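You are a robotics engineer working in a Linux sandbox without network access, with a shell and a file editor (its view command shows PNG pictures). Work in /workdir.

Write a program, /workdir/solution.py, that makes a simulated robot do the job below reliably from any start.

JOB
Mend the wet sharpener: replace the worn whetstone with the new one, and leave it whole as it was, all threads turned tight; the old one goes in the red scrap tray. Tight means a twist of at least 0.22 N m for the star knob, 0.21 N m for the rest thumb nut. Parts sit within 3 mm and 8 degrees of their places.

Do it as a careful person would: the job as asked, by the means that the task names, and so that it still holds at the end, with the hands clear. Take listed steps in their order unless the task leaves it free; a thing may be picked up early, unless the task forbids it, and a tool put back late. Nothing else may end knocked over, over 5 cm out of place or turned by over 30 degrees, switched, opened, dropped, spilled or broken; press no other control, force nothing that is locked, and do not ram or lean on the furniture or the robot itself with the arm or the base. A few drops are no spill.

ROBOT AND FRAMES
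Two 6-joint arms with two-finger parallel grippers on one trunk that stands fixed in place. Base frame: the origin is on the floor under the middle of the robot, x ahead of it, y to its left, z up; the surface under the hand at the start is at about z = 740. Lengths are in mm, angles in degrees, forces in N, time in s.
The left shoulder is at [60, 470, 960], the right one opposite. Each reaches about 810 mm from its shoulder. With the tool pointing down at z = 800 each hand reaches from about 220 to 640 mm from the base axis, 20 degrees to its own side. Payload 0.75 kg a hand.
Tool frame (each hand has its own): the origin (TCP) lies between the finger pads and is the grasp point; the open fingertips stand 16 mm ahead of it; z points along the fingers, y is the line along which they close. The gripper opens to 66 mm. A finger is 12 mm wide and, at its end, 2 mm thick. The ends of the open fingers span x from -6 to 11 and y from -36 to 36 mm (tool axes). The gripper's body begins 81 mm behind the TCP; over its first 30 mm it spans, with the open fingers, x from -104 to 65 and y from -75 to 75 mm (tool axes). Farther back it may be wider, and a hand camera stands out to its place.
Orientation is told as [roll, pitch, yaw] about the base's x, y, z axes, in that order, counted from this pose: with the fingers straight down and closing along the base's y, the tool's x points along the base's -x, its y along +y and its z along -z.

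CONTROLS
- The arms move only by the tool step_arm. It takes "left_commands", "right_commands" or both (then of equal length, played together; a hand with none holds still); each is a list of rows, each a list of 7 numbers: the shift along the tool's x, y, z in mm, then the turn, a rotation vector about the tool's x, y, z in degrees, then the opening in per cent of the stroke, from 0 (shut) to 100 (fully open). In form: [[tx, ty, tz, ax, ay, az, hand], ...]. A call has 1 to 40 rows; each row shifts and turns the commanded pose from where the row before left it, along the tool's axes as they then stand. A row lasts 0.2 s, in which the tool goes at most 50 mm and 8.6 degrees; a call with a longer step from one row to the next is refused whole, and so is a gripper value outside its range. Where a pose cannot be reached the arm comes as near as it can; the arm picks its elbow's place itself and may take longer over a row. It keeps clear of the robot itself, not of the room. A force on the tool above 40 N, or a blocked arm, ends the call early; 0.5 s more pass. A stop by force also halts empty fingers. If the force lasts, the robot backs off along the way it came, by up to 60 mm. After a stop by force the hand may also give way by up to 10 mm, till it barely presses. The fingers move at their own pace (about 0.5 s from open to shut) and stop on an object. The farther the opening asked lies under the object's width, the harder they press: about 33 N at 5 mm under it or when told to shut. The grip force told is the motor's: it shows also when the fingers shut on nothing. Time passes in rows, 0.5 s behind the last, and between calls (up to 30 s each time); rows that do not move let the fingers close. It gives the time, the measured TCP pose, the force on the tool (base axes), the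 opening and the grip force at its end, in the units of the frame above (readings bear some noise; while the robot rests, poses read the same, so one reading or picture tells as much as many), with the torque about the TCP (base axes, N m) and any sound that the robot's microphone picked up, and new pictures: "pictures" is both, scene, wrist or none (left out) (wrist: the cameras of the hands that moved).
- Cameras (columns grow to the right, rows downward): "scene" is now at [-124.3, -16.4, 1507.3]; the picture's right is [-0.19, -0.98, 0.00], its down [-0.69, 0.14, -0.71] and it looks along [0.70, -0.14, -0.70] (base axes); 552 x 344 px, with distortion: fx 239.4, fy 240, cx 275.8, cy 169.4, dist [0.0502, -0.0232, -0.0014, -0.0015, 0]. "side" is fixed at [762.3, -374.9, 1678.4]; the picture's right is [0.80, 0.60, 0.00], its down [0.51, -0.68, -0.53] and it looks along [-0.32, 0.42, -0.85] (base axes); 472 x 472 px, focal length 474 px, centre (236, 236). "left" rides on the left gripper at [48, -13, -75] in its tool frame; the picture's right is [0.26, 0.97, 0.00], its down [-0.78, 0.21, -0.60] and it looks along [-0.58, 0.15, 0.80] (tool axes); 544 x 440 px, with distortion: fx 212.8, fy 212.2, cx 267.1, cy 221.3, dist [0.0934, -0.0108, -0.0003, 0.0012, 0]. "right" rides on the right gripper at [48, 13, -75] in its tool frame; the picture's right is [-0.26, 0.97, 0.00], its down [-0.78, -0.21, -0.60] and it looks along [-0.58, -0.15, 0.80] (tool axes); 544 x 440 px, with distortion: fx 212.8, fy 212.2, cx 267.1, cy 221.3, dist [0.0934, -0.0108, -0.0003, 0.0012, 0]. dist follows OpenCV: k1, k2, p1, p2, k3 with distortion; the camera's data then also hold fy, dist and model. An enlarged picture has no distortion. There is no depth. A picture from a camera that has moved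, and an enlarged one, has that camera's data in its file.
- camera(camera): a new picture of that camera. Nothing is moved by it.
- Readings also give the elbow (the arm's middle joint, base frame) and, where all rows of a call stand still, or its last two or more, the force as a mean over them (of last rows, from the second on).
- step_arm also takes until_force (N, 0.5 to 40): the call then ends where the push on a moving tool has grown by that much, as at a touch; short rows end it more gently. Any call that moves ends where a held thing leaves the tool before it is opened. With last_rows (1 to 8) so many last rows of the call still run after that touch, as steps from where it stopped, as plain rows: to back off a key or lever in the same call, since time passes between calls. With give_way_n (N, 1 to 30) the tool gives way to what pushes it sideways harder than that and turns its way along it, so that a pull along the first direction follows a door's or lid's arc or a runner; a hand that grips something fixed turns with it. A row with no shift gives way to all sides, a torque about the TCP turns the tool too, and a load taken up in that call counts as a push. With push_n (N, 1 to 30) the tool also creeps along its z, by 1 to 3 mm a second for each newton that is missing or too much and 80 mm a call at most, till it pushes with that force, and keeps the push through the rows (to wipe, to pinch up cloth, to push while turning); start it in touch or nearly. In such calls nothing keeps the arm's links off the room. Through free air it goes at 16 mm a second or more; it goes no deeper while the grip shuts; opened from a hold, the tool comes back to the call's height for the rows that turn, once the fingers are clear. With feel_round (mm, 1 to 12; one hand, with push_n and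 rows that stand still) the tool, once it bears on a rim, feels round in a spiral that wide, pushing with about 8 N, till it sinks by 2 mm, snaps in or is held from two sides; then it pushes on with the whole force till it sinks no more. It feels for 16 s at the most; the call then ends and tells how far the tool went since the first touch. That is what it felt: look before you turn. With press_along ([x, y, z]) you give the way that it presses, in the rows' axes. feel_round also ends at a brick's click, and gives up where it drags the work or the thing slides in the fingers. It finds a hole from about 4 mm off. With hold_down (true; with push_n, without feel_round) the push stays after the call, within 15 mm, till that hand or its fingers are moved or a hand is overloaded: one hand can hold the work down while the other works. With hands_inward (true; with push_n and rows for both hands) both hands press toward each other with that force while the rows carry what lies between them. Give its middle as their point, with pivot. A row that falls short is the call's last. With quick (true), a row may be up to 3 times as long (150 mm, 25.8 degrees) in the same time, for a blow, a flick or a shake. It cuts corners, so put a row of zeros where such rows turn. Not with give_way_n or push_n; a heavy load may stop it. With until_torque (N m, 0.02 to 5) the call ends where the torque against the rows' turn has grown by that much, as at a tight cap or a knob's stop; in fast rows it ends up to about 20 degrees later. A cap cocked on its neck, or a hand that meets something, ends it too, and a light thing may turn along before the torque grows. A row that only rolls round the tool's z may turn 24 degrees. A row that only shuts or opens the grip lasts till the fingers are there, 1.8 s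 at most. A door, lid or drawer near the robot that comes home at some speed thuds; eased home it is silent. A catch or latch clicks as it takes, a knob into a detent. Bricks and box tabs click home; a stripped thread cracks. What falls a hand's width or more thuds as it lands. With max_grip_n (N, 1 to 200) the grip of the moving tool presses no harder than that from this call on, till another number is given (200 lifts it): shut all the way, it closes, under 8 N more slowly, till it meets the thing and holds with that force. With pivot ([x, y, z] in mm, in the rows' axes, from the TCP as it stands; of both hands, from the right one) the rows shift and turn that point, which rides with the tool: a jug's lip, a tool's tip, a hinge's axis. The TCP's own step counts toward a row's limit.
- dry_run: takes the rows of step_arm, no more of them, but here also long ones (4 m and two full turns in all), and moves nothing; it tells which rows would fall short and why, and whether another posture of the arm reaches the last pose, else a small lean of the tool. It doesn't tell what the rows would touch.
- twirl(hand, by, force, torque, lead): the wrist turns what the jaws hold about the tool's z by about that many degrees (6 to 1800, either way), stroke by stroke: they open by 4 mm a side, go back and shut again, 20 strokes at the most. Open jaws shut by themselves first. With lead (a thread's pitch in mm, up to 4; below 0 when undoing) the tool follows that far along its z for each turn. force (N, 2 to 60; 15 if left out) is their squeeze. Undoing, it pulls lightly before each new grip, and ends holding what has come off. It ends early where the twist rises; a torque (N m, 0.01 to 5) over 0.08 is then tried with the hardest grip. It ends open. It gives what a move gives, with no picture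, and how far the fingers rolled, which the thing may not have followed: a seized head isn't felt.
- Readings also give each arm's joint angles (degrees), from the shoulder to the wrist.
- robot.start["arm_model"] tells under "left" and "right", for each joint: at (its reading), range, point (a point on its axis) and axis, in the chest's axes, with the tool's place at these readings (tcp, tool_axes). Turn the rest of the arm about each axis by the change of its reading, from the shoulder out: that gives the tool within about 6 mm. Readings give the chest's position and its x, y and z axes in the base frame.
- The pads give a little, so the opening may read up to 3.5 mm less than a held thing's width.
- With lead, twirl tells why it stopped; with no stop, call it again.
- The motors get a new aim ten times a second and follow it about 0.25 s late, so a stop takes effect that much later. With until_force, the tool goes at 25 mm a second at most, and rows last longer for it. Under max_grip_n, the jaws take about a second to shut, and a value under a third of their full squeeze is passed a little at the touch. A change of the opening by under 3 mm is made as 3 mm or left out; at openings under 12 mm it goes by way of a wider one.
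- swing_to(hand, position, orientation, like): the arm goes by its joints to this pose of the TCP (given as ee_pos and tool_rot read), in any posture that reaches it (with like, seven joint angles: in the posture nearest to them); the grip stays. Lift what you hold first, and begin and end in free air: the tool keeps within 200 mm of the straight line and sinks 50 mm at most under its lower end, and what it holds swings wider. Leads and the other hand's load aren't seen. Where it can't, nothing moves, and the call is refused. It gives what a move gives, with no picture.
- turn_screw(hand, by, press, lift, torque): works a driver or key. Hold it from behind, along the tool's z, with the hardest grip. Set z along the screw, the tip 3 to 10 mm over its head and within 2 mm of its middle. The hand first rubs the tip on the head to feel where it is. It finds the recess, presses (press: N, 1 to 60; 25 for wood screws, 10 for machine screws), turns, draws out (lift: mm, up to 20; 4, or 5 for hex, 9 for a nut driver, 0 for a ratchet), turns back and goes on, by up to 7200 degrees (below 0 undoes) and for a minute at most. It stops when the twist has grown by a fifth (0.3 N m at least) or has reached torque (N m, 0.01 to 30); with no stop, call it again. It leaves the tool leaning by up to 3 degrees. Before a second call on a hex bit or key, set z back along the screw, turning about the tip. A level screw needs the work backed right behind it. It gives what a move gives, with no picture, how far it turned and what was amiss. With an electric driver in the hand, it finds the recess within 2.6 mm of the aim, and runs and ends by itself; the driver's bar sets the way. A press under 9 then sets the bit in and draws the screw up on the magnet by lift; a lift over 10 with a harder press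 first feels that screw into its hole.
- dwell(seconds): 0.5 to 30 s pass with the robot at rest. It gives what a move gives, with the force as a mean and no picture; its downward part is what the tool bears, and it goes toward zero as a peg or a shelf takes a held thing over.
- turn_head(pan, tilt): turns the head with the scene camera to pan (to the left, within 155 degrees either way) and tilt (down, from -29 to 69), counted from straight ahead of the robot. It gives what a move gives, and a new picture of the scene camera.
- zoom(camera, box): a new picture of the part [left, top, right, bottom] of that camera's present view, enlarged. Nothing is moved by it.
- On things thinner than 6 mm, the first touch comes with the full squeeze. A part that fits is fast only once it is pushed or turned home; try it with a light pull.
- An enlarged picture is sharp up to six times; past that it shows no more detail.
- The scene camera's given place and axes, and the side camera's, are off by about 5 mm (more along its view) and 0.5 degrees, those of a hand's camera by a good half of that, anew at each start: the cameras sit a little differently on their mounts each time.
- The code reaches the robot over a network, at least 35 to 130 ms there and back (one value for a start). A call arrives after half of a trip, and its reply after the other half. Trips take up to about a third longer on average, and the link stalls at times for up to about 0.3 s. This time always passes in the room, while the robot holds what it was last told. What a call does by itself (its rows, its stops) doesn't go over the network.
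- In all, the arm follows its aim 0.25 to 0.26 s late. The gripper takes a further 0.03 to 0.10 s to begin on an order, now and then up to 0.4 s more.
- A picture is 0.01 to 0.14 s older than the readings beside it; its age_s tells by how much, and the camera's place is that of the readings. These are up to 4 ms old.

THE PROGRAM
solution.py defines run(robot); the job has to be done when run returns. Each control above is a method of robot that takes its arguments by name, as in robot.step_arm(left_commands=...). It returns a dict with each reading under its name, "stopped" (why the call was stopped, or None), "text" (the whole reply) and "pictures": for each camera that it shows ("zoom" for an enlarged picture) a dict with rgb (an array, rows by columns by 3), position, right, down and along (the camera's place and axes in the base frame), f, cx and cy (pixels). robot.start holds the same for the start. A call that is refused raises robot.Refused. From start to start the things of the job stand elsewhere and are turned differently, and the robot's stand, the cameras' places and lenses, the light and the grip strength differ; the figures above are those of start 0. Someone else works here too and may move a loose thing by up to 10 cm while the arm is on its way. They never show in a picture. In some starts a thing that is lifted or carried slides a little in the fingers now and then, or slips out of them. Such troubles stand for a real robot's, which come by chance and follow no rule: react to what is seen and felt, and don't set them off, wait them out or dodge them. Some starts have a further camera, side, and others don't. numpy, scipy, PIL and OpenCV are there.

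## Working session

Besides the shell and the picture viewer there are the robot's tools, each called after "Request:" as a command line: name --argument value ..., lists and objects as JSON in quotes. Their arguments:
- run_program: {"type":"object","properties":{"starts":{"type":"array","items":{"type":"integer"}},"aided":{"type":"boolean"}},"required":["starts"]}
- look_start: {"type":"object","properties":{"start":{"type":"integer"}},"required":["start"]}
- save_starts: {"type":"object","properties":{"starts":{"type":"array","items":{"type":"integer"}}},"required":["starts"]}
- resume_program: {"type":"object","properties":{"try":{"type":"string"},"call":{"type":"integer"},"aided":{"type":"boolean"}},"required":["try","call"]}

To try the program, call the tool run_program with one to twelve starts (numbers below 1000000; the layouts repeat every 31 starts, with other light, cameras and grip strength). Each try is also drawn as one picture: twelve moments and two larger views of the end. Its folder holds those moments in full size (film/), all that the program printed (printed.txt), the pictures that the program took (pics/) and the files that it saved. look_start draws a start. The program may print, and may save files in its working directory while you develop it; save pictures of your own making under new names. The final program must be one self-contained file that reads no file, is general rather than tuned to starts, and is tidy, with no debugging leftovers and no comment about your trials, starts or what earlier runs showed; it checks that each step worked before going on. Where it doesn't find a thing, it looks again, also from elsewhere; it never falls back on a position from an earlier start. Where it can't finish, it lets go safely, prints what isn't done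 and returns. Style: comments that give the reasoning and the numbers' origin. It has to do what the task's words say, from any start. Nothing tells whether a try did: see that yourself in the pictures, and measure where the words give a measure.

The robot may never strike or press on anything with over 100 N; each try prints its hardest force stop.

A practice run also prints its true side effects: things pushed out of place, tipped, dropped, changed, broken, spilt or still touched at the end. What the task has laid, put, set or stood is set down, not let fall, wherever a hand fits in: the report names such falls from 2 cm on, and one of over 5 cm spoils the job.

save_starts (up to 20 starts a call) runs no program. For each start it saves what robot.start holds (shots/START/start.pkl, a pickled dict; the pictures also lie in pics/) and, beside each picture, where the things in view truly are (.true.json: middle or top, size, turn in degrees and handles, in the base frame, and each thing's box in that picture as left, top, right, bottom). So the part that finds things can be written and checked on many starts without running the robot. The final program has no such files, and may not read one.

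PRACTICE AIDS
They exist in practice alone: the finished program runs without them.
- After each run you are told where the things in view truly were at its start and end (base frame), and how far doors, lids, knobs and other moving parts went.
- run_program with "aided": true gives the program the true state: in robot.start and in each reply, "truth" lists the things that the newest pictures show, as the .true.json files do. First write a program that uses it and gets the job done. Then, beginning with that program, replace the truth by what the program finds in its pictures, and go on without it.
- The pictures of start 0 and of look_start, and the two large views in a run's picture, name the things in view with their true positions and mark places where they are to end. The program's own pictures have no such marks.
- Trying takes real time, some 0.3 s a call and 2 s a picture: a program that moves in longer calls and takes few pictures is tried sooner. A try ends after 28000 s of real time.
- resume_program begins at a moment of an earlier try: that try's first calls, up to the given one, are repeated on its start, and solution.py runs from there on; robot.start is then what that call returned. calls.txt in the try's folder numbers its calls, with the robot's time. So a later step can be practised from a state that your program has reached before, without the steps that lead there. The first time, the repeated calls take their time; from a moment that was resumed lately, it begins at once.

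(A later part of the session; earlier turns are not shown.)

```bash
cd /workdir; cat src/4_model.py src/6_hand.py; cat t/clear.py
```

```text
# ---------------------------------------------------------------------------------------- model
# The sizes are those of the sharpener, its parts and the gripper, as measured in pictures.

TABLE = -12                             # the board is 12 thick
BOARD_HEIGHT = 740 - TABLE              # over the floor; the table's height is given as 740
DECK = 75                               # the top of the green housing
MIDDLE = np.array([30.0, 0, DECK])      # of the housing; edges to match crowd round it
POSTS = ((-47, 95), (-47, -95))

SHARPENER = Body([
    Block((-120, 180), (-390, 390), (TABLE, 0), tone=DARK, show="top"),                 # board
    Block((-100, 150), (-120, 120), (4, DECK), soft=8, tone=GREEN, show="top side"),    # housing
    Round(80, (DECK, 91), bore=75.5, tone=BLACK_ON_GREEN, show="far side foot"),        # trough
    Block((83, 145), (-31, 31), (DECK, 114.6), show="top side crease"),         # feeder's socket
    Round(22.5, (DECK, 91.4)),                                      # boss that centres the stone
    *(Round(11, (DECK, 113), post, tone=DARK, show="side") for post in POSTS),
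    *(Round(4, (113, 136), post) for post in POSTS),                            # threaded studs
    *(Spot(2.75, 137, BRIGHT, post) for post in POSTS)])
SPINDLE_TOP = 134
SPINDLE = Body([Round(5, (91, SPINDLE_TOP - 1)), Spot(3, SPINDLE_TOP, BRIGHT)])
# The leaflet leans back behind the board; these steps enclose it.
LEAFLET = Body([Block((205 + 20 * k, 400), (-260, 260), (TABLE, 50 + 48 * k)) for k in range(5)])

TIPS = 16.2                             # how far the fingertips stand ahead of the TCP
PADS = np.array([2, 0, TIPS - 5])       # the middle of the pads' last 10 mm


def finger_pair(gap, corners):
    """Both fingers' corners in the tool's frame, from one finger's with y counted from its pad."""
    return [(np.array(corners) + (0, gap / 2, 0)) * (1, sign, 1) for sign in (-1, 1)]


def finger_ends(gap):
    """The fingers' last 47 mm, with the three edges of each that the hand's camera sees sharply."""
    corners = [(7.9, -0.2, 15.2), (-1.5, -0.2, 15.2), (-18, 4.3, -31.7), (7.9, 2.85, 15.2),
               (13.7, 14.7, -12.9), (-1.5, 2.85, 15.2), (21.3, 4.3, -31.7), (17.6, 22.6, -31.7),
               (-18, 22.6, -31.7)]
    return Body([Hull(c, (c[0:2], c[1:3], c[3:5])) for c in finger_pair(gap, corners)])


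# Sections through a finger, from its tip to the gripper's body: z, and the ranges of x and y.
FINGER = ((TIPS, (-2, 8), (0, 3)), (-32, (-19, 22), (4.7, 23)), (-50, (-25, 27), (6.5, 28)),
          (-81, (-25, 27), (9.5, 32)))
FINGER_SECTIONS = np.array([lattice(np.linspace(*x, 6), y, [z]) for z, x, y in FINGER])
# The gripper's body as the robot's description gives it, then the camera's mount and the wrist.
GRIPPER = np.vstack([lattice(spaced(-104, 65, 13), spaced(-75, 75, 13), [-81]),
                     lattice((-104, 70), spaced(-75, 75, 13), (-96, -111, -130, -150)),
                     lattice((-55, 0, 55), (-55, 0, 55), (-180, -210, -240))])


def fingers(gap):
    return Body([Hull(c) for c in finger_pair(gap, FINGER_SECTIONS.reshape(-1, 3))])


def hand_points(gap):
    """Points all over the hand, in the tool's frame."""
    edges = np.linspace(FINGER_SECTIONS[:-1], FINGER_SECTIONS[1:], 7).reshape(-1, 3)
    return np.vstack([GRIPPER, *finger_pair(gap, edges)])


def grips(tips, pitches, yaws=(0,), asides=(0,)):
    """Tool poses in a part's frame, with the fingertips that high over the part's base and the
    gap's middle that far aside from its axis. Pitch gives a hand more reach."""
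    return [at(yaw=yaw) @ down((0, aside, tips + 5), 0, pitch) @ frame(place=-PADS)
            for yaw in yaws for pitch in pitches for aside in asides]


def turning_grips(tips, flipped_tips):
    """Grips for a toppled part. The gripper's body clears the board while the hand leans by up to
    50 degrees to its camera's side, or 40 to the other: one grip gives a quarter turn."""
    return (grips(tips, (-90, -50, -40, 40, 50, 90), (0, 180))
            + grips(flipped_tips, (-140, -130, 130, 140, 180), (0, 180)))


ON_ITS_SIDE, UPSIDE_DOWN = -90 * EY, 180 * EY

# A range in Lab, wide enough for shade and the cameras' casts, and the least share of a part that
# shows it. Brass mirrors much of what is round it.
Colour = namedtuple("Colour", "low high share")
BLACKISH = Colour((0, -8, -12), (56, 8, 10), 0.8)
GREY_OR_BLUE = Colour((12, -10, -60), (101, 14, 14), 0.4)
YELLOWISH = Colour((10, -16, 14), (101, 14, 90), 0.25)
REDDISH = Colour((20, 7, 8), (101, 70, 60), 0.35)


class Part(Body):
    """A loose thing; its frame lies in the middle of its base.

    period: the turn after which it looks the same, 0 if it is round
    seat: its pose on the whole sharpener
    entry: how far over the seat its base is clear of the spindle, studs or socket
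    width, opening: the gap of the fingers when they hold it, and when they come down round it
    stand: where it is best laid aside, on the left; mirrored for the right hand
    tight: the twist that the job asks for its thread
    falls: the turns by which it may come to lie leaning or toppled after a fall
    turning: its grips for when it has toppled
    """

    def __init__(self, name, shapes, colour, period=0, seat=None, entry=0, grips=(), width=0,
                 opening=0, weight=0, stand=None, tight=None, falls=(), turning=()):
        super().__init__(shapes, seat)
        self.name, self.colour, self.period = name, colour, period
        self.seat, self.entry = seat, entry
        self.grips, self.width, self.opening, self.weight = grips, width, opening, weight
        self.stand, self.tight, self.turning = stand, tight, turning
        self.spins = [at(yaw=yaw) for yaw in range(0, 360, period or 15)]
        self.height = max(shape.top for shape in shapes)
        self.middle = self.height / 2 * EZ
        ground = lattice(*2 * [spaced(-111, 111, 2)], [0])
        self.points = np.vstack([ground[shape.covers(ground)] + z * EZ
                                 for shape in shapes for z in (shape.bottom, shape.top)])
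        self.radius = length(self.points[:, :2]).max()
        inner = np.vstack([ground[shape.covers(ground)] + (shape.bottom + shape.top) / 2 * EZ
                           for shape in shapes])
        self.core = inner[np.random.default_rng(0).choice(len(inner), 30, replace=False)]
        self.lies = [self.lying(turn(fall)) for fall in (ORIGIN, *falls)]
        self.untouched, self.threaded, self.fallen = seat is not None, tight is not None, False

    def alike(self, pose):
        """The poses in which the part looks as in this one, all at no price."""
        return [(0, pose @ spin) for spin in self.spins]

    def lying(self, R):
        """The pose in which the part, so turned, lies on level ground round the origin."""
        return frame(R, (*-(R @ self.middle)[:2], -(self.points @ R[2]).min()))

    def lie_at(self, pose):
        """The way of lying, and the spin about the part's axis, that come nearest to the pose."""
        return max(product(self.lies, self.spins),
                   key=lambda pair: pose[2, :3] @ np.dot(*pair)[2, :3])

    def levelled(self, pose):
        """The pose, turned exactly into the nearest way of lying."""
        lie = np.dot(*self.lie_at(pose))
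        return upright(pose @ inverse(lie)) @ lie

    def next_lie(self, lie):
        """A quarter turn nearer to upright."""
        return self.lying(turn(ON_ITS_SIDE)) if lie[2, 2] < -0.5 else np.eye(4)

    def lowest(self, pose):
        return pose[2, 3] + (self.points @ pose[2, :3]).min()

    def sunk(self, pose, relief):
        """How far the part would reach into the ground in that pose."""
        return max(0, relief.under(apply(pose, self.points)).min() - self.lowest(pose))

    def sits(self, place):
        """Whether the part is at a place that bears it: if it is seen lower, the match errs."""
        miss = offset(self.pose, place)
        return (length(np.maximum(miss[:3], (-np.inf, -np.inf, 0))) < 2.8 and tilt(self.pose) < 4
                and not toppled(self.pose) and (self.period < 360 or abs(miss[5]) < 6))

    def guided(self, pose):
        """How far the part has to rise from that pose to be clear of its spindle or socket."""
        if self.seat is None or length((pose - self.seat)[:2, 3]) > 15:
            return 0
        return max(0, self.entry + self.seat[2, 3] - self.lowest(pose))


def make_feeder():
    shapes = [Block((-25, 25), (-25, 25), (0, 64.2), soft=4, show="top side"),
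              Round(16.5, (64.2, 72.3), tone=BLUE, show="far side foot"),
              Block((-62, -22), (-2.8, 2.8), (22, 27.6), soft=2.7, tone=BLUE, show="top foot"),
              Block((-69, -60), (-3, 3), (12, 26))]
    # The fingertips stay above the spout, so the feeder can be taken by either pair of faces.
    faces = (0, 90, 180, 270)
    return Part("drip feeder", shapes, GREY_OR_BLUE, 360, at(114, 0, 103), entry=11.6,
                grips=grips(39, range(-40, 41, 8), faces), width=48.9, opening=64, weight=1.6,
                stand=(-102, 362), falls=[90 * axis for axis in (EX, -EX, EY)],
                turning=grips(39, (-90, -50, -40, 40, 50, 90), faces))


def make_nut(side, post, stand):
    shapes = [Round(13.6, (5.3, 16), tone=BRASS, show="far side foot"),
              Round(13, (15, 16), bore=4.2, show="bore"),       # anything may show through the bore
              Round(7, (0, 5.3), bore=4.8, show="base floor side")]
    return Part(side + " thumb nut", shapes, YELLOWISH, 0, at(*post, 121), entry=16,
                grips=grips(5, spaced(-12, 12, 6)), width=27.5, opening=44, weight=0.5,
                stand=stand, tight=0.21, falls=[ON_ITS_SIDE, UPSIDE_DOWN],
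                turning=turning_grips(5.5, 0.5))


def make_rest():
    shapes = [Block((-12.7, 12.7), (-109.6, 109.6), (0, 8), tone=BRIGHT, show="top foot"),
              Block((-3, 3), (-60, 60), (8, 19.5), show="top crease"),
              *(Spot(4.7, 8, DARK, (0, y)) for _, y in POSTS)]
    # Held a little off its middle, the rib's near end shows in the hand's camera.
    ribs = [grip @ at(x=9) for grip in grips(9.5, (0,), (90, 270))]
    return Part("tool rest", shapes, GREY_OR_BLUE, 360, at(-47, 0, 113), entry=24,
                grips=ribs, width=5.4, opening=20, weight=1.6, stand=(-45, 275),
                falls=[sign * fall for sign in (1, -1) for fall in (10 * EX, 22 * EX, 40 * EY)])


def make_knob():
    shapes = [Star(16.3, 1.87, (9.75, 21), ANY), Round(9, (0, 9.75), show="base side")]
    # One pad lies on a lobe, the other across the hollow opposite. On its hub and two lobes it
    # leans by 45 degrees, and against other things by any angle.
    return Part("star knob", shapes, BLACKISH, 72, at(0, 0, 119, -18), entry=15,
                grips=grips(6, spaced(-12, 12, 6), (90, 270)), width=32.4, opening=52, weight=0.3,
                stand=(100, 80), tight=0.22, turning=turning_grips(6.5, 5.5),
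                falls=[-angle * EY for angle in (22, 45, 90, 135, 180)])


def make_flange():
    shapes = [Round(28.8, (0, 4), tone=BRIGHT, show="far foot"),
              Round(12.7, (4, 14), bore=6.05, show="top bore")]
    return Part("stone flange", shapes, GREY_OR_BLUE, 0, at(0, 0, 105), entry=29,
                grips=grips(5.5, spaced(-14, 14, 7)), width=25.1, opening=42, weight=0.7,
                stand=(-97, 180), falls=[18 * EY])


def make_stone(name, shapes, colour):
    # A stone is wider than the gripper and is taken by its wall. The hand leans so that the inner
    # finger passes beside the spindle; at more than 32 degrees the stone would droop.
    return Part(name, shapes, colour, 0, at(0, 0, 85), entry=6.4, width=39.5, opening=47,
                grips=grips(9.5, (24, 32), asides=(-45, 45)), weight=4.5, stand=(-45, 200),
                falls=[12 * EY, 26 * EY])


def make_worn_stone():
    grooves = map(Spot, (35.4, 38.5, 42, 47.9, 53, 56.9), 6 * [20], 3 * (BRIGHT, DARK))
    shapes = [Round(64.7, (0, 20), bore=25, show="top"), *grooves]
    return make_stone("worn stone", shapes, GREY_OR_BLUE)


def make_new_stone():
    shapes = [Round(64.7, (0, 20), bore=25, tone=ORANGE, show="top side foot bore floor")]
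    stone = make_stone("new stone", shapes, REDDISH)
    stone.pose, stone.untouched = None, False
    return stone


BATTENS = Round(78, (0, 12))            # encloses the two on which the new stone waits
TRAY_FLOOR = 4


def make_tray():
    shapes = [Block((-93, 93), (-93, 93), (0, TRAY_FLOOR)),
              Block((-93, 93), (-93, 93), (0, 22), 3.7, 6, RED, "top")]
    return Part("scrap tray", shapes, REDDISH, 90)
class Hand:
    """An arm that moves in the sharpener's frame, calibrated by its own camera.

    The calibration has 18 numbers: the errors of the six joint readings, of the camera's mount
    (shift and turn) and of the sharpener's place before the robot (shift and turn).
    """

    REACH = 593         # from shoulder to wrist; at 606 the arm is straight and cannot steer
    EASY = 575          # farther out, each row's jitter lets the hand bob by several mm

    def __init__(self, robot, side, bench):
        self.drive, self.bench = Drive(robot, side), bench
        self.arm = self.drive.arm
        self.mount = inverse(self.arm.pose(self.drive.q)) @ View(robot.start["pictures"][side]).told
        self.errors = np.zeros(18)
        self.doubt = variances(3 * [1], 3 * [2], 3 * [3], 3 * [0.5], 3 * [10], 0.2, 0.2, 1)
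        self.knows_fingers = self.calibrated = False
        # The part in the hand, and its pose in the tool's frame: as gripped, and as last seen.
        self.held = self.gripped = self.inhand = None

    # ---- where the hand is

    def base(self, errors):
        return shifted(self.bench.robot_base, errors[12:], ORIGIN)

    def pose_at(self, q, errors):
        return self.base(errors) @ self.arm.pose(q + errors[:6])

    def eye(self, errors):
        return shifted(self.mount, errors[6:12], self.mount[:3, 3])

    def camera(self, errors):
        return self.pose_at(self.drive.q, errors) @ self.eye(errors)

    @property
    def tool(self):
        return self.pose_at(self.drive.q, self.errors)

    @property
    def point(self):
        """The point of the tool that has to be exact: a held part's base, else the pads."""
        return self.inhand[:3, 3] if self.held else PADS

    def joints(self, tool):
        q = self.arm.joints(inverse(self.base(self.errors)) @ tool) - self.errors[:6]
        return (q + 180) % 360 - 180

    def wrist(self, tool):
        return self.arm.wrist(inverse(self.base(self.errors)) @ tool)

    def within_reach(self, tool):
        """The pose, leaned toward the shoulder by as much as the arm needs to get there. Each
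        degree gives 3.5 mm. Threads bear about 3 degrees, so from 2 on the arm stretches too."""
        axis = self.bench.robot_base[:3, :3] @ unit(np.cross(self.wrist(tool), EZ))
        pivot = apply(tool, self.point)
        reach = self.REACH + np.clip(0.7 * (length(self.wrist(tool)) - self.REACH - 7), 0, 7)
        for _ in range(60):
            excess = length(self.wrist(tool)) - reach
            if excess < 0.05:
                break
            tool = shifted(tool, np.r_[ORIGIN, axis * min(excess / 3.5, 3)], pivot)
        return tool

    def strain(self, tool, part, rise, reliefs):
        """How awkward it is to hold the part with the tool there and to lift it by rise; infinite
        if that is out of reach, or if the hand would come too near to something."""
        slack = 3 if self.held else 0       # a grip never comes out quite as it was planned
        stretch = length(self.wrist(up(tool, rise)))
        radius = length((self.wrist(tool) + self.arm.shoulder)[:2])
        # A lean makes up for 12 mm of reach; near the base's axis the wrist would meet the trunk.
        if stretch > self.REACH + 12 + slack or radius < 250:
            return np.inf
        tool = self.within_reach(tool) if stretch > self.REACH else tool
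        q, points = self.joints(tool), apply(up(tool, slack), hand_points(part.opening))
        tight, roomy = (relief.clearance(points) < 0 for relief in reliefs)
        if tight or np.minimum(q - self.arm.LOW, self.arm.HIGH - q).min() < 8 - slack:
            return np.inf
        # The camera looks along the tool's -x, and had best face the sharpener.
        averted = 1 + unit(tool[:2, 0]) @ unit((MIDDLE - tool[:3, 3])[:2])
        cramped = max(0, 260 - length(self.wrist(tool)[:2])) / 15
        # A finger in a stone's bore cannot keep far from the spindle, but should miss it.
        grazing = 8 - length(points[points[:, 2] < SPINDLE_TOP + slack, :2]).min(initial=8)
        return (tilt(tool) / 10 + 1.2 * averted + 3 * roomy + cramped + abs(q[5]) / 200
                + max(0, stretch - 550) / 20 + max(0, stretch - self.REACH) + grazing / 3)

    # ---- looking

    def riders(self):
        """The fingers and what they hold."""
        held = [Body(self.held.shapes, self.inhand)] if self.held else []
        return [body.moved(self.tool) for body in [fingers(self.drive.gap), *held]]

    def learn(self, predict, seen, noise):
        """Correct the calibration by a pose that was seen; predict gives it for any errors."""
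        before = self.errors
        for _ in range(2):
            expected = predict(self.errors)
            slope = np.transpose([offset(predict(self.errors + 0.01 * e), expected) / 0.01
                                  for e in np.eye(18)])
            self.errors, doubt = kalman(before, self.doubt, slope, offset(seen, expected)
                                        + slope @ (self.errors - before), noise)
        self.doubt = doubt

    def see_fingers(self, view):
        """The fingertips fix the camera's place on the gripper."""
        view.pose = self.eye(self.errors)
        # Glints show edges within the black fingers that could be taken for their outline.
        view.lab[..., 0] = np.maximum(view.lab[..., 0], 22)
        shifts = [frame(place=p) for p in lattice(*3 * [spaced(-12, 12, 1.5)])]
        pose, found = fit(view, finger_ends(self.drive.gap), [], shifts,
                          variances(3 * [3], 3 * [0.02]))
        if found.share > 0.7:
            def pads(camera):
                return frame(place=apply(inverse(camera), PADS))
            self.learn(lambda errors: pads(self.eye(errors)), pads(inverse(pose) @ view.pose),
                       variances(0.2, 0.2, 0.3, 3 * [1]))
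            self.knows_fingers = True

    def look(self):
        """Take a picture, and calibrate the hand by what it shows of the sharpener."""
        picture = self.drive.picture()
        if not self.knows_fingers and not self.held:
            self.see_fingers(View(picture))
        view = View(picture)
        # The errors change a little with the posture.
        self.doubt += variances(6 * [0.03], np.zeros(6), 3 * [0.2], ORIGIN)
        view.pose = self.camera(self.errors)
        landmarks = self.bench.landmarks()
        others = self.riders() + [p for p in self.bench.lying(self.held) if p not in landmarks]
        if self.calibrated:
            found = aim_camera(view, landmarks, others, 0, variances(3 * [3], 3 * [1]))
        else:
            found = aim_camera(view, landmarks, others, 7, variances(3 * [8], 3 * [2]))
        if found.share > 0.55 and found.count > 60:
            self.learn(self.camera, view.pose, found.covariance + variances(3 * [0.15], 3 * [0.04]))
            self.calibrated = True
        view.pose = self.camera(self.errors)
        return view

    def see_held(self, view):
        """Find how the part sits in the fingers. One picture tells its distance badly, so it is
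        taken to be where it was gripped, unless it has clearly slid down or swivelled."""
        if not self.holds():
            raise Trouble(f"the {self.held.name} has slipped out of the fingers")
        tool, axes = self.tool, np.kron(np.eye(2), self.tool[:3, :3])
        body = Body(self.held.shapes, tool @ self.gripped)
        firm = axes @ variances(0.7, 0.4, 0.7, 0.7, 1, 2 if self.held.tight else 1) @ axes.T

        def trial(changes, covariance):
            moves = [shifted(np.eye(4), change, apply(tool, PADS)) for change in changes]
            return fit(view, body, self.riders()[:1], moves, covariance)

        pose, found = trial(lattice([0], [0], spaced(-9, 1.5, 1.5), [0], [0], [0]),
                            firm + variances(0, 0, 4, ORIGIN))
        if found.share < 0.55:
            changes = lattice(spaced(-6, 6, 1.5), [0], spaced(-3, 9, 1.5), [0],
                              spaced(-12, 12, 4), [0])
            other, loose = trial(changes @ axes.T, axes @ variances(4, 1, 5, 2, 8, 3) @ axes.T)
            if loose.share > 0.75:
                pose, found = other, loose
        if found.share < 0.45:      # it may not stand out against a shadow
            return
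        if (length(offset(pose, body.pose).reshape(2, 3)) > (3, 4)).any():
            self.gripped = inverse(tool) @ pose
        else:
            pose, _ = trial([np.zeros(6)], firm)
        self.inhand = inverse(tool) @ pose

    # ---- moving

    def straight(self, start, goal, step):
        """Joint angles along a straight line, eased at both ends; step is the top speed per row."""
        change, pivot = offset(goal, start, self.point), apply(start, self.point)
        count = max(length(change[:3]) / step, length(change[3:]) / 6)
        return [self.joints(self.within_reach(shifted(start, share * change, pivot)))
                for share in eased(count)]

    def move(self, goal, step=12, free=True):
        self.drive.follow(self.straight(self.tool, goal, step), free)

    def miss(self, goal):
        return offset(self.within_reach(goal), self.tool, self.point)

    def settle(self, goal, tolerance):
        """Go to a pose in free air, and correct till the point is that near to its place."""
        far = 0
        for _ in range(8):
            miss = self.miss(goal)
            # Height and lean matter less, and a stretched arm cannot keep them any better.
            if length(miss[:2]) < tolerance and abs(miss[2]) < 2.2 and length(miss[3:]) < 1.2:
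                return
            far = far + 1 if length(miss[:3]) > 5 else 0
            if far > 4:
                raise Trouble("something holds the hand back")
            self.move(goal, step=6)

    def slide(self, line, start, end, step):
        """Take the tool from one height over a pose to another, where something may guide or
        stop its load. Tells whether it kept up; 3.5 mm of lag press with about 10 N."""
        for goal in (up(line, height) for height in spaced(start, end, step)[1:]):
            for _ in range(3):      # jitter alone can leave it behind, but not time after time
                self.move(goal, step=3, free=False)
                if np.sign(end - start) * self.miss(goal)[2] < 3.5:
                    break
            else:
                return False
        return True

    def travel(self, goal):
        """Go up, across and straight down to the goal, as low as clears everything."""
        start, relief = self.tool, self.bench.relief(self.held, 14, [SPINDLE])
        points = hand_points(self.drive.gap if self.held else Drive.STROKE)
        if self.held:
            points = np.vstack([points, apply(self.inhand, self.held.points)])
        for level in np.arange(min(start[2, 3], goal[2, 3]), 400, 10):
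            here, there = (up(T, max(0, level - T[2, 3])) for T in (start, goal))
            a, b = (self.joints(self.within_reach(T)) for T in (here, there))
            count = max(length(there[:3, 3] - here[:3, 3]) / 40, np.abs(b - a)[3:].max() / 8)
            across = [a + share * (b - a) for share in eased(count)]
            if all(relief.clearance(apply(self.pose_at(q, self.errors), points)) > 12
                   for q in across):
                self.drive.follow(self.straight(start, here, 25) + across)
                if there[2, 3] > goal[2, 3]:
                    self.move(goal, step=20)
                return
        raise GiveUp("there is no free way for the hand")

    def withdraw(self):
        self.travel(self.pose_at(self.arm.idle, self.errors))

    # ---- holding

    def shut_on(self, part):
        self.drive.set_jaws(0)
        if abs(self.drive.gap - part.width) > 3.5:
            self.drive.set_jaws(part.opening)
            raise Trouble(f"the fingers missed the {part.name}")

    def take(self, part, grip):
        self.shut_on(part)
        self.gripped = self.inhand = inverse(self.tool) @ part.pose
        self.gripped[1, 3] = inverse(grip)[1, 3]        # the pads have centred it
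        self.held, part.untouched, part.fallen = part, False, False
        self.drive.bear(part.weight, apply(self.inhand, part.middle))

    def holds(self):
        return self.held and abs(self.drive.gap - self.held.width) < 5

    def let_go(self):
        """Leave the weight to what is under the part, so that the arm doesn't spring, and open."""
        part, self.held = self.held, None
        part.pose = self.tool @ self.inhand
        self.drive.bear(0)
        self.drive.set_jaws(part.opening)
# planned chain with clearances
exec(open('/workdir/t/common.py').read())
rng=np.random.default_rng(int(sys.argv[2]) if len(sys.argv)>2 else 0); s0,_=start(0)
def room(b,part,tool,pose):
    pts=apply(tool,hand_points(part.opening)); lat=0
    for m in range(0,17,2):
        if b.relief(part,m).clearance(pts)<0: break
        lat=m
    return f"{lat}/{b.relief(part,9).clearance(apply(tool,GRIPPER)):.0f}"
def chain(o):
    job=Job(Fake(s0)); job.hand=job.hands[1]; b=job.bench; b.robot_base=frame(place=-o); b.new.pose=at(85,275,12); b.tray.pose=at(*(70,-275)+rng.normal(0,1,2)); b.fixtures.append(Body([BATTENS],at(85,275))); out=[]
    def carry(part,places):
        c=job.plan(part,places)
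        if c is None: out.append(f'({part.name}: relay)'); return False
        h,g=c; job.hand=h; r0=room(b,part,part.pose@g,part.pose); g=g@at(*rng.normal(0,.7,3)); h.held=part; h.inhand=inverse(g); pr,place=job.best_place(h,part,g,places(h),job.reliefs(part)); h.held=None
        if place is None: out.append(f'{part.name}: NOPLACE'); return False
        s=max(length(h.wrist(up(part.pose@g,part.guided(part.pose)+6))),length(h.wrist(up(place@g,part.guided(place)+6))))
        out.append(f"{part.name.split()[-1][:5]} {h.drive.side[0]} {'' if part.guided(place) else str(place[:2,3].round().astype(int).tolist())+str(round(heading(place[:,0])) if part.period==360 else '')} {r0} {room(b,part,place@g,place)}"+(f' s{s:.0f}' if s>594 else ''))
        part.pose=at(*rng.normal(0,1.3,2))@place; part.untouched=False; return True
    def both(p,pl):
        if not carry(p,pl) and not (carry(p,job.clearings(p,np.eye(4),pl)) and carry(p,pl)): out.append('FAIL '+p.name)
    for p in b.in_the_way:
        if p.tight: p.pose=up(p.seat,LOOSE)
        both(p,job.stands(p))
    both(b.worn,lambda h:[(0,up(b.tray.pose,4)@s) for s in b.worn.spins]); out.append('\n      ')
    for p in [b.new,*b.in_the_way[::-1]]:
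        both(p,lambda h:[(0,up(p.seat,LOOSE if p.tight else 0)@s) for s in p.spins]); p.pose=p.seat
    return out
ALL=[(415,50),(465,-100),(415,0),(415,100),(415,-150),(465,-150),(365,50),(465,-50),(365,-100),(365,-50),(415,-100)]
for xy in eval(sys.argv[1]):
    print(xy,' | '.join(chain(np.array([*xy,752.])+rng.normal(0,3,3))),flush=True)
```

```bash
cd /workdir; sed -n 1,150p src/8_job.py
```

```text
# -------------------------------------------------------------------------------------- the job

PITCH = 1.25        # of the M8 threads
LOOSE = 7           # a nut or the knob is free, and rests on its thread's start, this far up
STROKE = 288        # four lobes of the knob; the wrist has 350 degrees
# A bore catches its pin from about 1.2 mm off. After a miss, the aim goes round in two rings,
# each beginning along the tool's x, where its camera is least sure.
RETRIES = [(0, 0), (0, 0), (1.4, 0), (-1.4, 0), (0, 1.3), (0, -1.3),
           (2.6, 0), (-2.6, 0), (1.4, 2), (-1.4, -2), (1.4, -2), (-1.4, 2)]


class Job:
    def __init__(self, robot):
        self.bench = Bench(robot)
        self.hands = [Hand(robot, side, self.bench) for side in ("left", "right")]
        self.hand = None        # the one over the board; the other waits
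        self.part = None        # the one that it works on
        self.looks = []         # the tool's poses from which a part has been sought

    def steps(self):
        """The steps in the leaflet's order, each as its words, its method and any arguments."""
        bench = self.bench
        yield "find the sharpener", self.survey
        yield "find the scrap tray", bench.search_board, bench.tray
        yield "find the new stone", bench.find_new_stone
        for hand in self.hands:
            yield f"calibrate the {hand.drive.side} hand", self.calibrate, hand
        for part in bench.in_the_way:
            yield f"take off the {part.name}", self.lay_aside, part
        yield "put the worn stone in the scrap tray", self.scrap, bench.worn
        for part in [bench.new, *reversed(bench.in_the_way)]:
            if part.tight:
                yield f"fit and tighten the {part.name}", self.fasten, part
            else:
                yield f"fit the {part.name}", self.refit, part

    def persist(self, words, method, *arguments):
        for attempt in range(6):
            try:
                if attempt:
                    self.recover()
                return method(*arguments)
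            except Trouble as trouble:
                print(f"Trying to {words}: {trouble}.")
        raise GiveUp("no attempt worked")

    def recover(self):
        """After a trouble, lay aside what the hand holds for a fresh grip, get the hand clear, and
        see afresh where and how the part lies."""
        hand, part = self.hand, self.part
        if hand and hand.holds():
            # If no stand will do, it goes back where it came from.
            self.put(part, lambda hand: self.stands(part)(hand) + [(99, part.pose)])
        elif hand and hand.held:
            hand.let_go()
        elif hand:
            hand.drive.set_jaws(np.clip(hand.drive.gap + 8, hand.drive.opening, Drive.STROKE))
        if hand:
            hand.move(up(hand.tool, 30), free=False)
        if part:
            self.search(part)

    def finish(self):
        """Leave both hands empty and clear of the work."""
        hand = self.hand
        if hand and not hand.holds():
            self.part = None
        try:
            if hand and (hand.held or hand.drive.opening == 0):
                self.persist("let go", self.recover)
        except GiveUp:
            if hand.held:       # lower it till something bears it
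                hand.slide(hand.tool, 0, TABLE - hand.tool[2, 3], 4)
                hand.let_go()
        self.use(None)

    # ---- getting ready

    def survey(self):
        for drive in (hand.drive for hand in self.hands):
            way = drive.arm.idle - drive.q
            drive.follow([drive.q + share * way for share in eased(np.abs(way).max() / 4)])
        self.bench.find_sharpener()

    def use(self, hand):
        if self.hand not in (None, hand):
            self.hand.withdraw()
        self.hand = hand

    def calibrate(self, hand):
        """Look at the sharpener from well above it. Turning the hand between the looks tells the
        errors of the arm from those of the camera's mount."""
        self.use(hand)
        for x, y, z, yaw in ((-80, 100, 235, -35), (-90, 20, 220, 25), (-10, 140, 215, -90)):
            hand.travel(down((x, y * hand.arm.sign, z), yaw * hand.arm.sign))
            hand.look()
        if not (hand.calibrated and hand.knows_fingers):
            raise Trouble("its camera does not make out the sharpener and the fingers")

    # ---- choosing hand, grip and place
    # Places are given as a function of the hand: a list of prices and poses, cheapest first.

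    def stands(self, part):
        return lambda hand: self.bench.stands(part, hand.arm.sign)

    def clearings(self, part, lie, places):
        """Places all over the board for the part to lie like that, priced by how well a hand
        could go on from there: to turn it farther up, or else to take it to the places."""
        reliefs, places = self.reliefs(part), lru_cache(places)
        if toppled(lie):
            onward = [(hand, grip) for hand, grip in product(self.hands, part.turning)
                      if max((T @ grip)[2, 2] for T in (lie, part.next_lie(lie))) < -0.6]
        else:
            onward = [(hand, grip) for hand, grip in product(self.hands, part.grips)
                      if self.best_place(hand, part, grip, places(hand), reliefs)[0] < np.inf]
        spots = lattice(spaced(-90, 150, 24), spaced(-360, 360, 24), [0])
        turns = [at(yaw=yaw) @ lie for yaw in range(0, 360, 30)]
        priced = [(min(hand.strain(pose @ grip, part, 6, reliefs) for hand, grip in onward), pose)
                  for pose in self.bench.free_poses(part, spots, turns, 6) if onward]
        priced = sorted((pair for pair in priced if pair[0] < np.inf), key=first)
        return lambda hand: priced

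    def reliefs(self, part):
        held = self.hand and self.hand.held
        return [self.bench.relief(part, margin) for margin in (0 if held else 2, 9)]

    def best_place(self, hand, part, grip, places, reliefs):
        best, choice = np.inf, None
        for price, pose in places:
            if price > best:
                break
            price += hand.strain(pose @ grip, part, part.guided(pose) + 6, reliefs)
            if price < best:
                best, choice = price, pose
        return best, choice

    def plan(self, part, places):
        """The hand and the grip that best take the part to one of the places; None if neither
        hand reaches both ends. The part's pose is spun to the like-looking one that is meant."""
        reliefs, best, choice = self.reliefs(part), np.inf, None
        starts, places = part.alike(part.pose), lru_cache(places)
        for hand, grip in product(self.hands, part.turning if toppled(part.pose) else part.grips):
            price, start = self.best_place(hand, part, grip, starts, reliefs)
            if price < best:
                price += self.best_place(hand, part, grip, places(hand), reliefs)[0]
                price += hand is not self.hand
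            if price < best:
                best, choice, part.pose = price, (hand, grip), start
        return choice
```

```bash
cd /workdir; cat src/5_arm.py; cat dev/hooks.py dev/slip.py dev/opt.py
```

```text
# ----------------------------------------------------------------------------------------- arms

class Linkage:
    """An arm's geometry in the base frame; the sizes are those of robot.start["arm_model"].
    With all six joints at zero the arm stands straight up."""

    LINKS = np.array([ORIGIN, (59.55, 0, 300), 300 * EZ, ORIGIN, ORIGIN, 199.74 * EZ])
    UPPER_ARM, FOREARM, HAND = length(LINKS[[1, 2, 5]])
    CRANK = np.degrees(np.arctan2(LINKS[1, 0], LINKS[1, 2]))
    # The joints' ranges, less the postures round a straight wrist, in which it cannot steer.
    LOW, HIGH = np.array([(-175, -104, 2, -140, 14, -175), (175, 70, 178, 140, 126, 175)])

    def __init__(self, sign, chest):
        self.sign, self.shoulder = sign, np.add(chest, (60, 470 * sign, 0))
        self.axes = np.array([-sign * EZ, EY, EY, -sign * EZ, EY, -sign * EZ])
        # Here, ahead of its shoulder, the hand neither hides the board nor hinders the other.
        self.idle = self.joints(down(self.shoulder + (200, 70 * sign, 80)))

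    def frames(self, q):
        T = frame(place=self.shoulder)
        for angle, axis, link in zip(q, self.axes, self.LINKS):
            yield T
            R = turn(angle * axis)
            T = T @ frame(R, R @ link)
        yield T

    def pose(self, q):
        return list(self.frames(q))[-1]

    def slope(self, q, point=ORIGIN):
        """The shift of a point of the tool, and its turn, per degree of each joint."""
        *joints, tool = self.frames(q)
        axes = np.array([T[:3, :3] @ axis for T, axis in zip(joints, self.axes)])
        arms = apply(tool, point) - np.array(joints)[:, :3, 3]
        return np.hstack([np.radians(np.cross(axes, arms)), axes]).T

    def levers(self, q, point=ORIGIN):
        """The lever (m) with which a weight at that point bears on each joint."""
        return -np.degrees(self.slope(q, point)[2]) / 1000

    def wrist(self, tool):
        """The wrist's middle as seen from the shoulder."""
        return tool[:3, 3] - self.HAND * tool[:3, 2] - self.shoulder

    def joints(self, tool):
        """The joint angles for a pose, with the elbow up."""
        wrist, a, b = self.wrist(tool), self.UPPER_ARM, self.FOREARM
        bend = np.arccos(np.clip((wrist @ wrist - a * a - b * b) / (2 * a * b), -1, 1))
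        lift = (np.arctan2(wrist[2], length(wrist[:2]))
                + np.arctan2(b * np.sin(bend), a + b * np.cos(bend)))
        shoulder, elbow = 90 - np.degrees(lift) - self.CRANK, np.degrees(bend) + self.CRANK
        R = (turn(heading(wrist) * EZ) @ turn((shoulder + elbow) * EY)).T @ tool[:3, :3]
        swing, forearm, roll = (-self.sign * heading(v)
                                for v in (wrist, R[:, 2], (-R[2, 0], R[2, 1])))
        flexion = np.degrees(np.arccos(np.clip(R[2, 2], -1, 1)))
        return np.array([swing, shoulder, elbow, forearm, flexion, roll])


class Drive:
    """Moves an arm's joints to given angles.

    A soft joint with friction stays put while its command lies within some play of it, and is
    dragged along beyond that. So a command runs ahead of its joint by the play, and above it by
    the droop under the arm's weight and the load. What this leaves over is learnt as it goes.
    """

    # In degrees, and degrees per m of lever; from how the readings follow small steps.
    PLAY = np.array([0.28, 0.16, 0.28, 0.16, 0.13, 0.27])
    PLAY_PER_LEVER = np.array([0, 1.1, 0.46, 0, 0, 0])
    DROOP_PER_LEVER = np.array([0, 2.7, 0.48, 5.2, 3.6, 0])
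    STIFFNESS = np.array([3, 3, 2.8, 1, 1.5, 0.5])      # N m per degree
    JITTER = 0.5        # each new command lands about this far (mm) from where it is sent
    STROKE = 66

    def __init__(self, robot, side):
        self.robot, self.side = robot, side
        self.arm = Linkage(1 if side == "left" else -1, robot.start["chest position"])
        self.opening, self.weight, self.load_point = self.STROKE, 0, ORIGIN
        self.bias, self.extra_play = np.zeros(6), np.zeros(6)
        self.read(robot.start)
        self.restart()

    def read(self, reply):
        self.reply, self.gap = reply, reply[self.side + "_finger_gap"]
        roll, pitch, yaw = reply[self.side + "_tool_rot"]
        tool = frame(turn(yaw * EZ) @ turn(pitch * EY) @ turn(roll * EX) @ DOWN,
                     reply[self.side + "_ee_pos"])
        # Joints and pose are both rounded to 0.1; each is the sharper in other directions.
        q = np.delete(reply[self.side + "_joint angles"], 2)
        self.q, _ = kalman(q, np.eye(6), self.arm.slope(q), offset(tool, self.arm.pose(q)),
                           variances(3 * [2], 3 * [1]))
        self.twist = tool[:3, 2] @ reply[self.side + "_ft_torque"]

    def restart(self):
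        """At the start and after a stop the command is not told; it must be about the one that
        keeps the arm where it is. Its error is a rigid move about where it stands now."""
        self.command = self.aim(self.q, 0)
        self.anchor = self.command[:3, 3]
        self.doubt = variances(3 * [3], 3 * [0.4], 6 * [0.12], 6 * [0.07])

    def play(self, q):
        return self.PLAY + self.PLAY_PER_LEVER * np.abs(self.arm.levers(q)) + self.extra_play

    def aim(self, q, way):
        """The command that leaves the joints at q when they come this way (1, -1, or 0: idle)."""
        droop = (self.DROOP_PER_LEVER * self.arm.levers(q)
                 + self.weight * self.arm.levers(q, self.load_point) / self.STIFFNESS)
        return self.arm.pose(q - droop - self.bias + way * self.play(q))

    def row(self, shift=ORIGIN, spin=ORIGIN):
        self.command = self.command @ frame(turn(spin), shift)
        return [*map(float, shift), *map(float, spin), 100 * self.opening / self.STROKE]

    def rows_to(self, aim):
        """Rows to that command, within a row's limits of 50 mm and 8.6 degrees."""
        count = int((length(offset(aim, self.command).reshape(2, 3)) / (49, 8.5)).max()) + 1
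        for left in range(count, 0, -1):
            step = inverse(self.command) @ aim
            yield self.row(step[:3, 3] / left, turn_vector(step[:3, :3]) / left)

    def run(self, rows, **options):
        """Play the rows. Returns why the robot stopped early, if it did."""
        for k in range(0, len(rows), 40):
            self.read(self.robot.step_arm(**{self.side + "_commands": rows[k:k + 40]}, **options))
            if self.reply["stopped"] or "out of reach" in self.reply["text"]:
                self.restart()
                return self.reply["stopped"] or "out of reach"

    def follow(self, path, free=True, **options):
        """Go through the joint angles of the path, about a row each. Only a move through free
        air tells anything about the arm itself."""
        start, q, way, rows = self.q, self.q, np.zeros(6), []
        for goal in path:
            moving = np.abs(goal - q) > 0.04        # less is lost in the readings' rounding
            q, way = np.where(moving, goal, q), np.where(moving, np.sign(goal - q), way)
            rows += self.rows_to(self.aim(q, way))
        stopped = self.run(rows, **options)
        if stopped:
            raise Trouble(stopped)
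        if free:
            self.learn(q, way, np.abs(q - start))

    def learn(self, expected, way, distance):
        """Share the joints' miss out among the command's error, their bias and their play."""
        miss, slipped = self.q - expected, (way == 0) & (np.abs(self.q - expected) > 0.12)
        way = np.where(slipped, np.sign(miss), way)
        miss += slipped * way * self.play(expected)
        rigid = np.eye(6)
        rigid[:3, 3:] = np.radians(np.cross(np.eye(3), self.command[:3, 3] - self.anchor)).T
        gearing = np.linalg.pinv(self.arm.slope(expected), 1e-4)
        slope = np.hstack([gearing @ rigid, np.eye(6), -np.diag(way)])
        # The straighter the arm, the farther its joints turn for the command's jitter.
        scatter = np.hypot(0.1, self.JITTER * length(gearing[:, :3]))
        # The bias wanders with the posture, and a miss far beyond the usual means it has jumped.
        jump = np.maximum(np.abs(miss) - 3 * scatter, 0)
        self.doubt += variances(np.zeros(6), 0.02 + 0.004 * np.minimum(distance, 25) + jump / 2,
                                6 * [0.01])
        noise = variances(np.where(way == 0, 99, scatter))
        change, self.doubt = kalman(np.zeros(18), self.doubt, slope, miss, noise)
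        self.command = shifted(self.command, change[:6], self.anchor)
        # Larger misses than these come from touching something, not from the joints.
        self.bias = np.clip(self.bias + change[6:12], -1.5, 1.5)
        self.extra_play = np.clip(self.extra_play + change[12:], -0.12, 0.4)

    def relax(self, **options):
        """Put the commands in the middle of the play, where the joints hold best."""
        self.follow([self.q], free=False, **options)

    def picture(self):
        self.relax(pictures="wrist")
        return self.reply["pictures"][self.side]

    def bear(self, weight, point=ORIGIN):
        self.weight, self.load_point = weight, point
        self.relax()

    def set_jaws(self, opening):
        self.opening = opening
        self.run([self.row()])

    def roll(self, angle, step=24, **options):
        """Turn the last joint alone, clockwise as seen from behind the tool."""
        count = int(np.ceil(abs(angle) / step))
        return self.run([self.row(spin=angle / count * EZ) for _ in range(count)], **options)


# ================= DEBUG HOOKS
import pickle as _pk, time as _time, traceback as _tb, io as _io
np.set_printoptions(precision=2, suppress=True, linewidth=220)
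RESUME=None; UNTIL=None; VERB=0
class D: calls=0; log=[]; truth=[]; origin=None; job=None; pic=None; t=0; last=None; fits=[]
_dbg=open('dbg.txt','w'); _print=print
def say(*a): _print(f'{D.calls:4d}',*[np.round(x,2) if isinstance(x,(np.ndarray,float)) else x for x in a],flush=True,file=_dbg)
def print(*a): _print(D.calls,*a,flush=True); say('!!!',*a)
class Spy:
    def __init__(s,robot): s._r=robot; s.start=robot.start; s.Refused=robot.Refused
    def __getattr__(s,name):
        def call(**kw):
            r=getattr(s._r,name)(**kw); D.calls+=1; D.t=r.get('time_s',D.t); D.last=r
            if r.get('pictures'):
                D.truth=r.get('truth') or []; D.pic=list(r['pictures'].values())[0]
            if r['stopped']: say('STOPPED',r['stopped'])
            odd=[l for l in r['text'].split('\n') if l and 'joints allow' not in l and not l.startswith(('left_','right_','chest','head','time_s','truth','stops so far','stopped'))]
            if odd and name=='step_arm' and not r.get('pictures'): say('TEXT',' | '.join(odd)[:300])
            return r
        return call
NAMES={'drip feeder':'drip feeder','left thumb nut':'rest thumb nut','right thumb nut':'rest thumb nut','tool rest':'tool rest','star knob':'star knob','stone flange':'stone flange','worn stone':'worn whetstone','new stone':'new whetstone','scrap tray':'red scrap tray'}
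def vs_truth(part,pose):
    if D.origin is None: return ''
    c=apply(pose,(-22 if 'feeder' in part.name else 0,0,part.height/2))
    T=[t for t in D.truth if t['name']==NAMES[part.name] and 'centre' in t]
    if not T: return 'no truth'
    t=min(T,key=lambda t:length(t['centre']-D.origin-c))
    e=c-(t['centre']-D.origin)
    return f"err {e.round(1)} yaw {heading(pose[:,0]):.1f}/{t['yaw']+90} tilt {tilt(pose):.1f}/{t['tilt']}"+(' BAD' if length(e)>4 else '')
def wrap(cls,name):
    def deco(f):
        old=getattr(cls,name); setattr(cls,name,lambda *a,**k:f(old,*a,**k))
    return deco
_match=match
def match(*a,**k):
    m=_match(*a,**k); D.fits.append(m); return m
def keep(kind,view,hand=None):
    b=D.job.bench; pic=dict(D.pic); buf=_io.BytesIO()
    pic['rgb']=cv2.imencode('.png',pic['rgb'])[1]
    D.log.append(dict(call=D.calls,kind=kind,pic=pic,pose=view.pose.copy(),truth=D.truth,origin=D.origin,parts={p.name:(p.pose,p.untouched) for p in b.parts},
        **(dict(tool=hand.tool,gap=hand.drive.gap,held=hand.held and hand.held.name,inhand=hand.inhand,side=hand.drive.side,q=hand.drive.q) if hand else {})))
@wrap(Hand,'look')
def _(old,h):
    was=h.camera(h.errors); knew=h.knows_fingers; v=old(h); m=D.fits[-1]
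    if not knew: say('  fingers',D.fits[-2].share,D.fits[-2].count,h.errors[6:12])
    say('  look',h.drive.side[0],float(m.share),m.count,'innov',offset(m.move,np.eye(4),apply(h.tool,h.point)),'at',apply(h.tool,h.point).round(0)); keep('look',v,h); return v
@wrap(Hand,'see_held')
def _(old,h,v):
    was=h.inhand; g=h.gripped
    try: old(h,v)
    finally:
        m=D.fits[-1]; say('  held',h.held.name,float(m.share),m.count,offset(h.inhand,was),'SLID' if h.gripped is not g else '',vs_truth(h.held,h.tool@h.inhand)); D.log[-1]['inhand2']=h.inhand
@wrap(Bench,'overview')
def _(old,b,*a):
    v=old(b,*a); keep('zoom',v); return v
_accept=Bench.accept
def _acc(part,pose,found,*a):
    was=part.pose; ok=_accept(part,pose,found,*a)
    say('  seen' if ok else '  UNSEEN',part.name,float(found.share),found.count,pose[:3,3],vs_truth(part,pose)); D.log[-1].setdefault('seen',[]).append((part.name,pose,ok)); return ok
Bench.accept=staticmethod(_acc)
@wrap(Hand,'settle')
def _(old,h,goal,tol):
    n=D.calls; first=h.miss(goal)
    try: old(h,goal,tol)
    finally:
        if D.calls>n and (VERB or tol!=1.0 or D.calls>n+3): say('  settle',D.calls-n,'tol',tol,first[:3],'->',h.miss(goal))
@wrap(Hand,'slide')
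def _(old,h,line,a,b,step):
    out=[]; ok=True; zs=spaced(a,b,step); z=a
    for z0,z in zip(zs,zs[1:]):
        ok=old(h,line,z0,z,99); e=h.miss(up(line,z)); out.append(f'{z:.0f}:({e[0]:.1f},{e[1]:.1f},{e[2]:.1f})')
        if not ok: break
    say('  slide',ok,*out,'rot',h.miss(up(line,z))[3:],'F',h.drive.reply[h.drive.side+'_wrist_force']); return ok
@wrap(Hand,'travel')
def _(old,h,goal):
    old(h,goal); say('  travel',goal[:3,3].round(0),'tilt',round(tilt(goal)),'yaw',round(heading(-goal[:,0])),'miss',h.miss(goal),'bias',h.drive.bias,'play',h.drive.extra_play)
@wrap(Hand,'take')
def _(old,h,part,g):
    old(h,part,g); say('  took',part.name,h.drive.gap,h.drive.reply[h.drive.side+'_grasp_force'],h.inhand[:3,3])
@wrap(Drive,'roll')
def _(old,d,angle,step=24,**k):
    r=old(d,angle,step,**k)
    if abs(angle)<10 or r: say('   roll',angle,'q5',d.q[5],'twist',float(d.twist),'gap',d.gap)
    return r
@wrap(Drive,'follow')
def _(old,d,path,free=True,**k):
    q0=d.q; old(d,path,free,**k); D.moves.append((D.calls,d.side,q0,path[-1],d.q,free,d.weight,d.load_point,d.bias.copy(),d.extra_play.copy(),d.arm.joints(d.command),len(path)))
D.moves=[]
def snapshot(job):
    b=job.bench
    return dict(calls=D.calls,origin=D.origin,start=D.start,hand=job.hands.index(job.hand) if job.hand else None,bench={k:getattr(b,k) for k in('robot_base','head_base')},
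      scene=b.scene and {k:v for k,v in b.scene.__dict__.items() if k!='lab'},parts=[(p.pose,p.untouched) for p in b.parts],
      hands=[({k:v for k,v in h.__dict__.items() if k not in('drive','bench','arm','held')},{k:v for k,v in h.drive.__dict__.items() if k not in('robot','arm','reply')}) for h in job.hands])
def restore(job,s):
    b=job.bench; b.__dict__.update(s['bench']); b.scene=View.__new__(View); b.scene.__dict__.update(s['scene'])
    for p,(pose,u) in zip(b.parts,s['parts']): p.pose,p.untouched=pose,u
    for h,(a,d) in zip(job.hands,s['hands']): h.__dict__.update(a); h.drive.__dict__.update(d)
    job.hand=None if s['hand'] is None else job.hands[s['hand']]; D.calls=s['calls']; D.origin=s['origin']
class Halt(Exception): pass
@wrap(Job,'steps')
def _(old,job):
    D.job=job; steps=list(old(job)); D.index={s[0]:i for i,s in enumerate(steps)}
    if RESUME: restore(job,D.saved); steps=steps[D.saved['step']:]
    return steps
@wrap(Job,'persist')
def _(old,job,words,*a):
    i=D.index.get(words)
    if i is not None:
        _pk.dump({**snapshot(job),'step':i},open(f'ck{i}.pkl','wb'))
        if UNTIL is not None and i>=UNTIL: raise Halt
    say('=====',i,words,'t',D.t,'wall',round(_time.time()-D.t0),'cpu',round(_time.process_time())); return old(job,words,*a)
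_run=run
def run(robot):
    D.t0=_time.time(); spy=Spy(robot)
    if RESUME: D.saved=_pk.load(open('/workdir/runs/'+RESUME,'rb')); spy.start=D.saved['start']
    D.start={k:v for k,v in spy.start.items() if k!='truth'}; D.start['pictures']={k:{**p,'rgb':p['rgb'][:8,:8]} for k,p in spy.start['pictures'].items()}
    for t in ([] if RESUME else robot.start.get('truth') or []):
        if t['name']=='wet sharpener': D.origin=np.array([t['centre'][0]-25,t['centre'][1],752.])
    try: (globals().get('EXPERIMENT') or _run)(spy)
    except Halt: pass
    except Exception: print(_tb.format_exc())
    print('END t',D.t,'wall',round(_time.time()-D.t0),'cpu',round(_time.process_time())); _pk.dump(D.log,open('log.pkl','wb')); _pk.dump(D.moves,open('moves.pkl','wb'))

# forced slips early in a carry, as the real ones come
D.rng=None; D.cut=None; D.slipped={}
@wrap(Job,'approach')
def _(old,job,part,places):
    if D.rng is None: D.rng=np.random.default_rng(int(abs(np.sum(D.start['left_ee_pos'])+np.sum(D.start['right_ee_pos']))*10)+SEED)
    key=(part.name,job.bench.worn.pose[2,3]<50)
    if key not in D.slipped:
        D.slipped[key]=1
        if D.rng.random()<SLIPS[part.name]: D.cut=int(D.rng.integers(5,11) if D.rng.random()<.7 else D.rng.integers(11,25)); D.what=part.name
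    return old(job,part,places)
@wrap(Drive,'follow')
def _(old,d,path,free=True,**k):
    if D.cut is None: return old(d,path,free,**k)
    n,D.cut=D.cut,None; old(d,path[:n],False); d.set_jaws(min(66,d.gap+5)); say('DROPPED',D.what,D.job.hand.tool[:3,3],n,len(path)); d.robot.dwell(seconds=.5); d.set_jaws(0)
    raise Trouble('forced drop')

UNTIL=None; VERB=0; SEED=0
SLIPS={'drip feeder':.15,'left thumb nut':.2,'right thumb nut':.2,'star knob':.35,'stone flange':.25,'tool rest':.2,'worn stone':.2,'new stone':.25}
```

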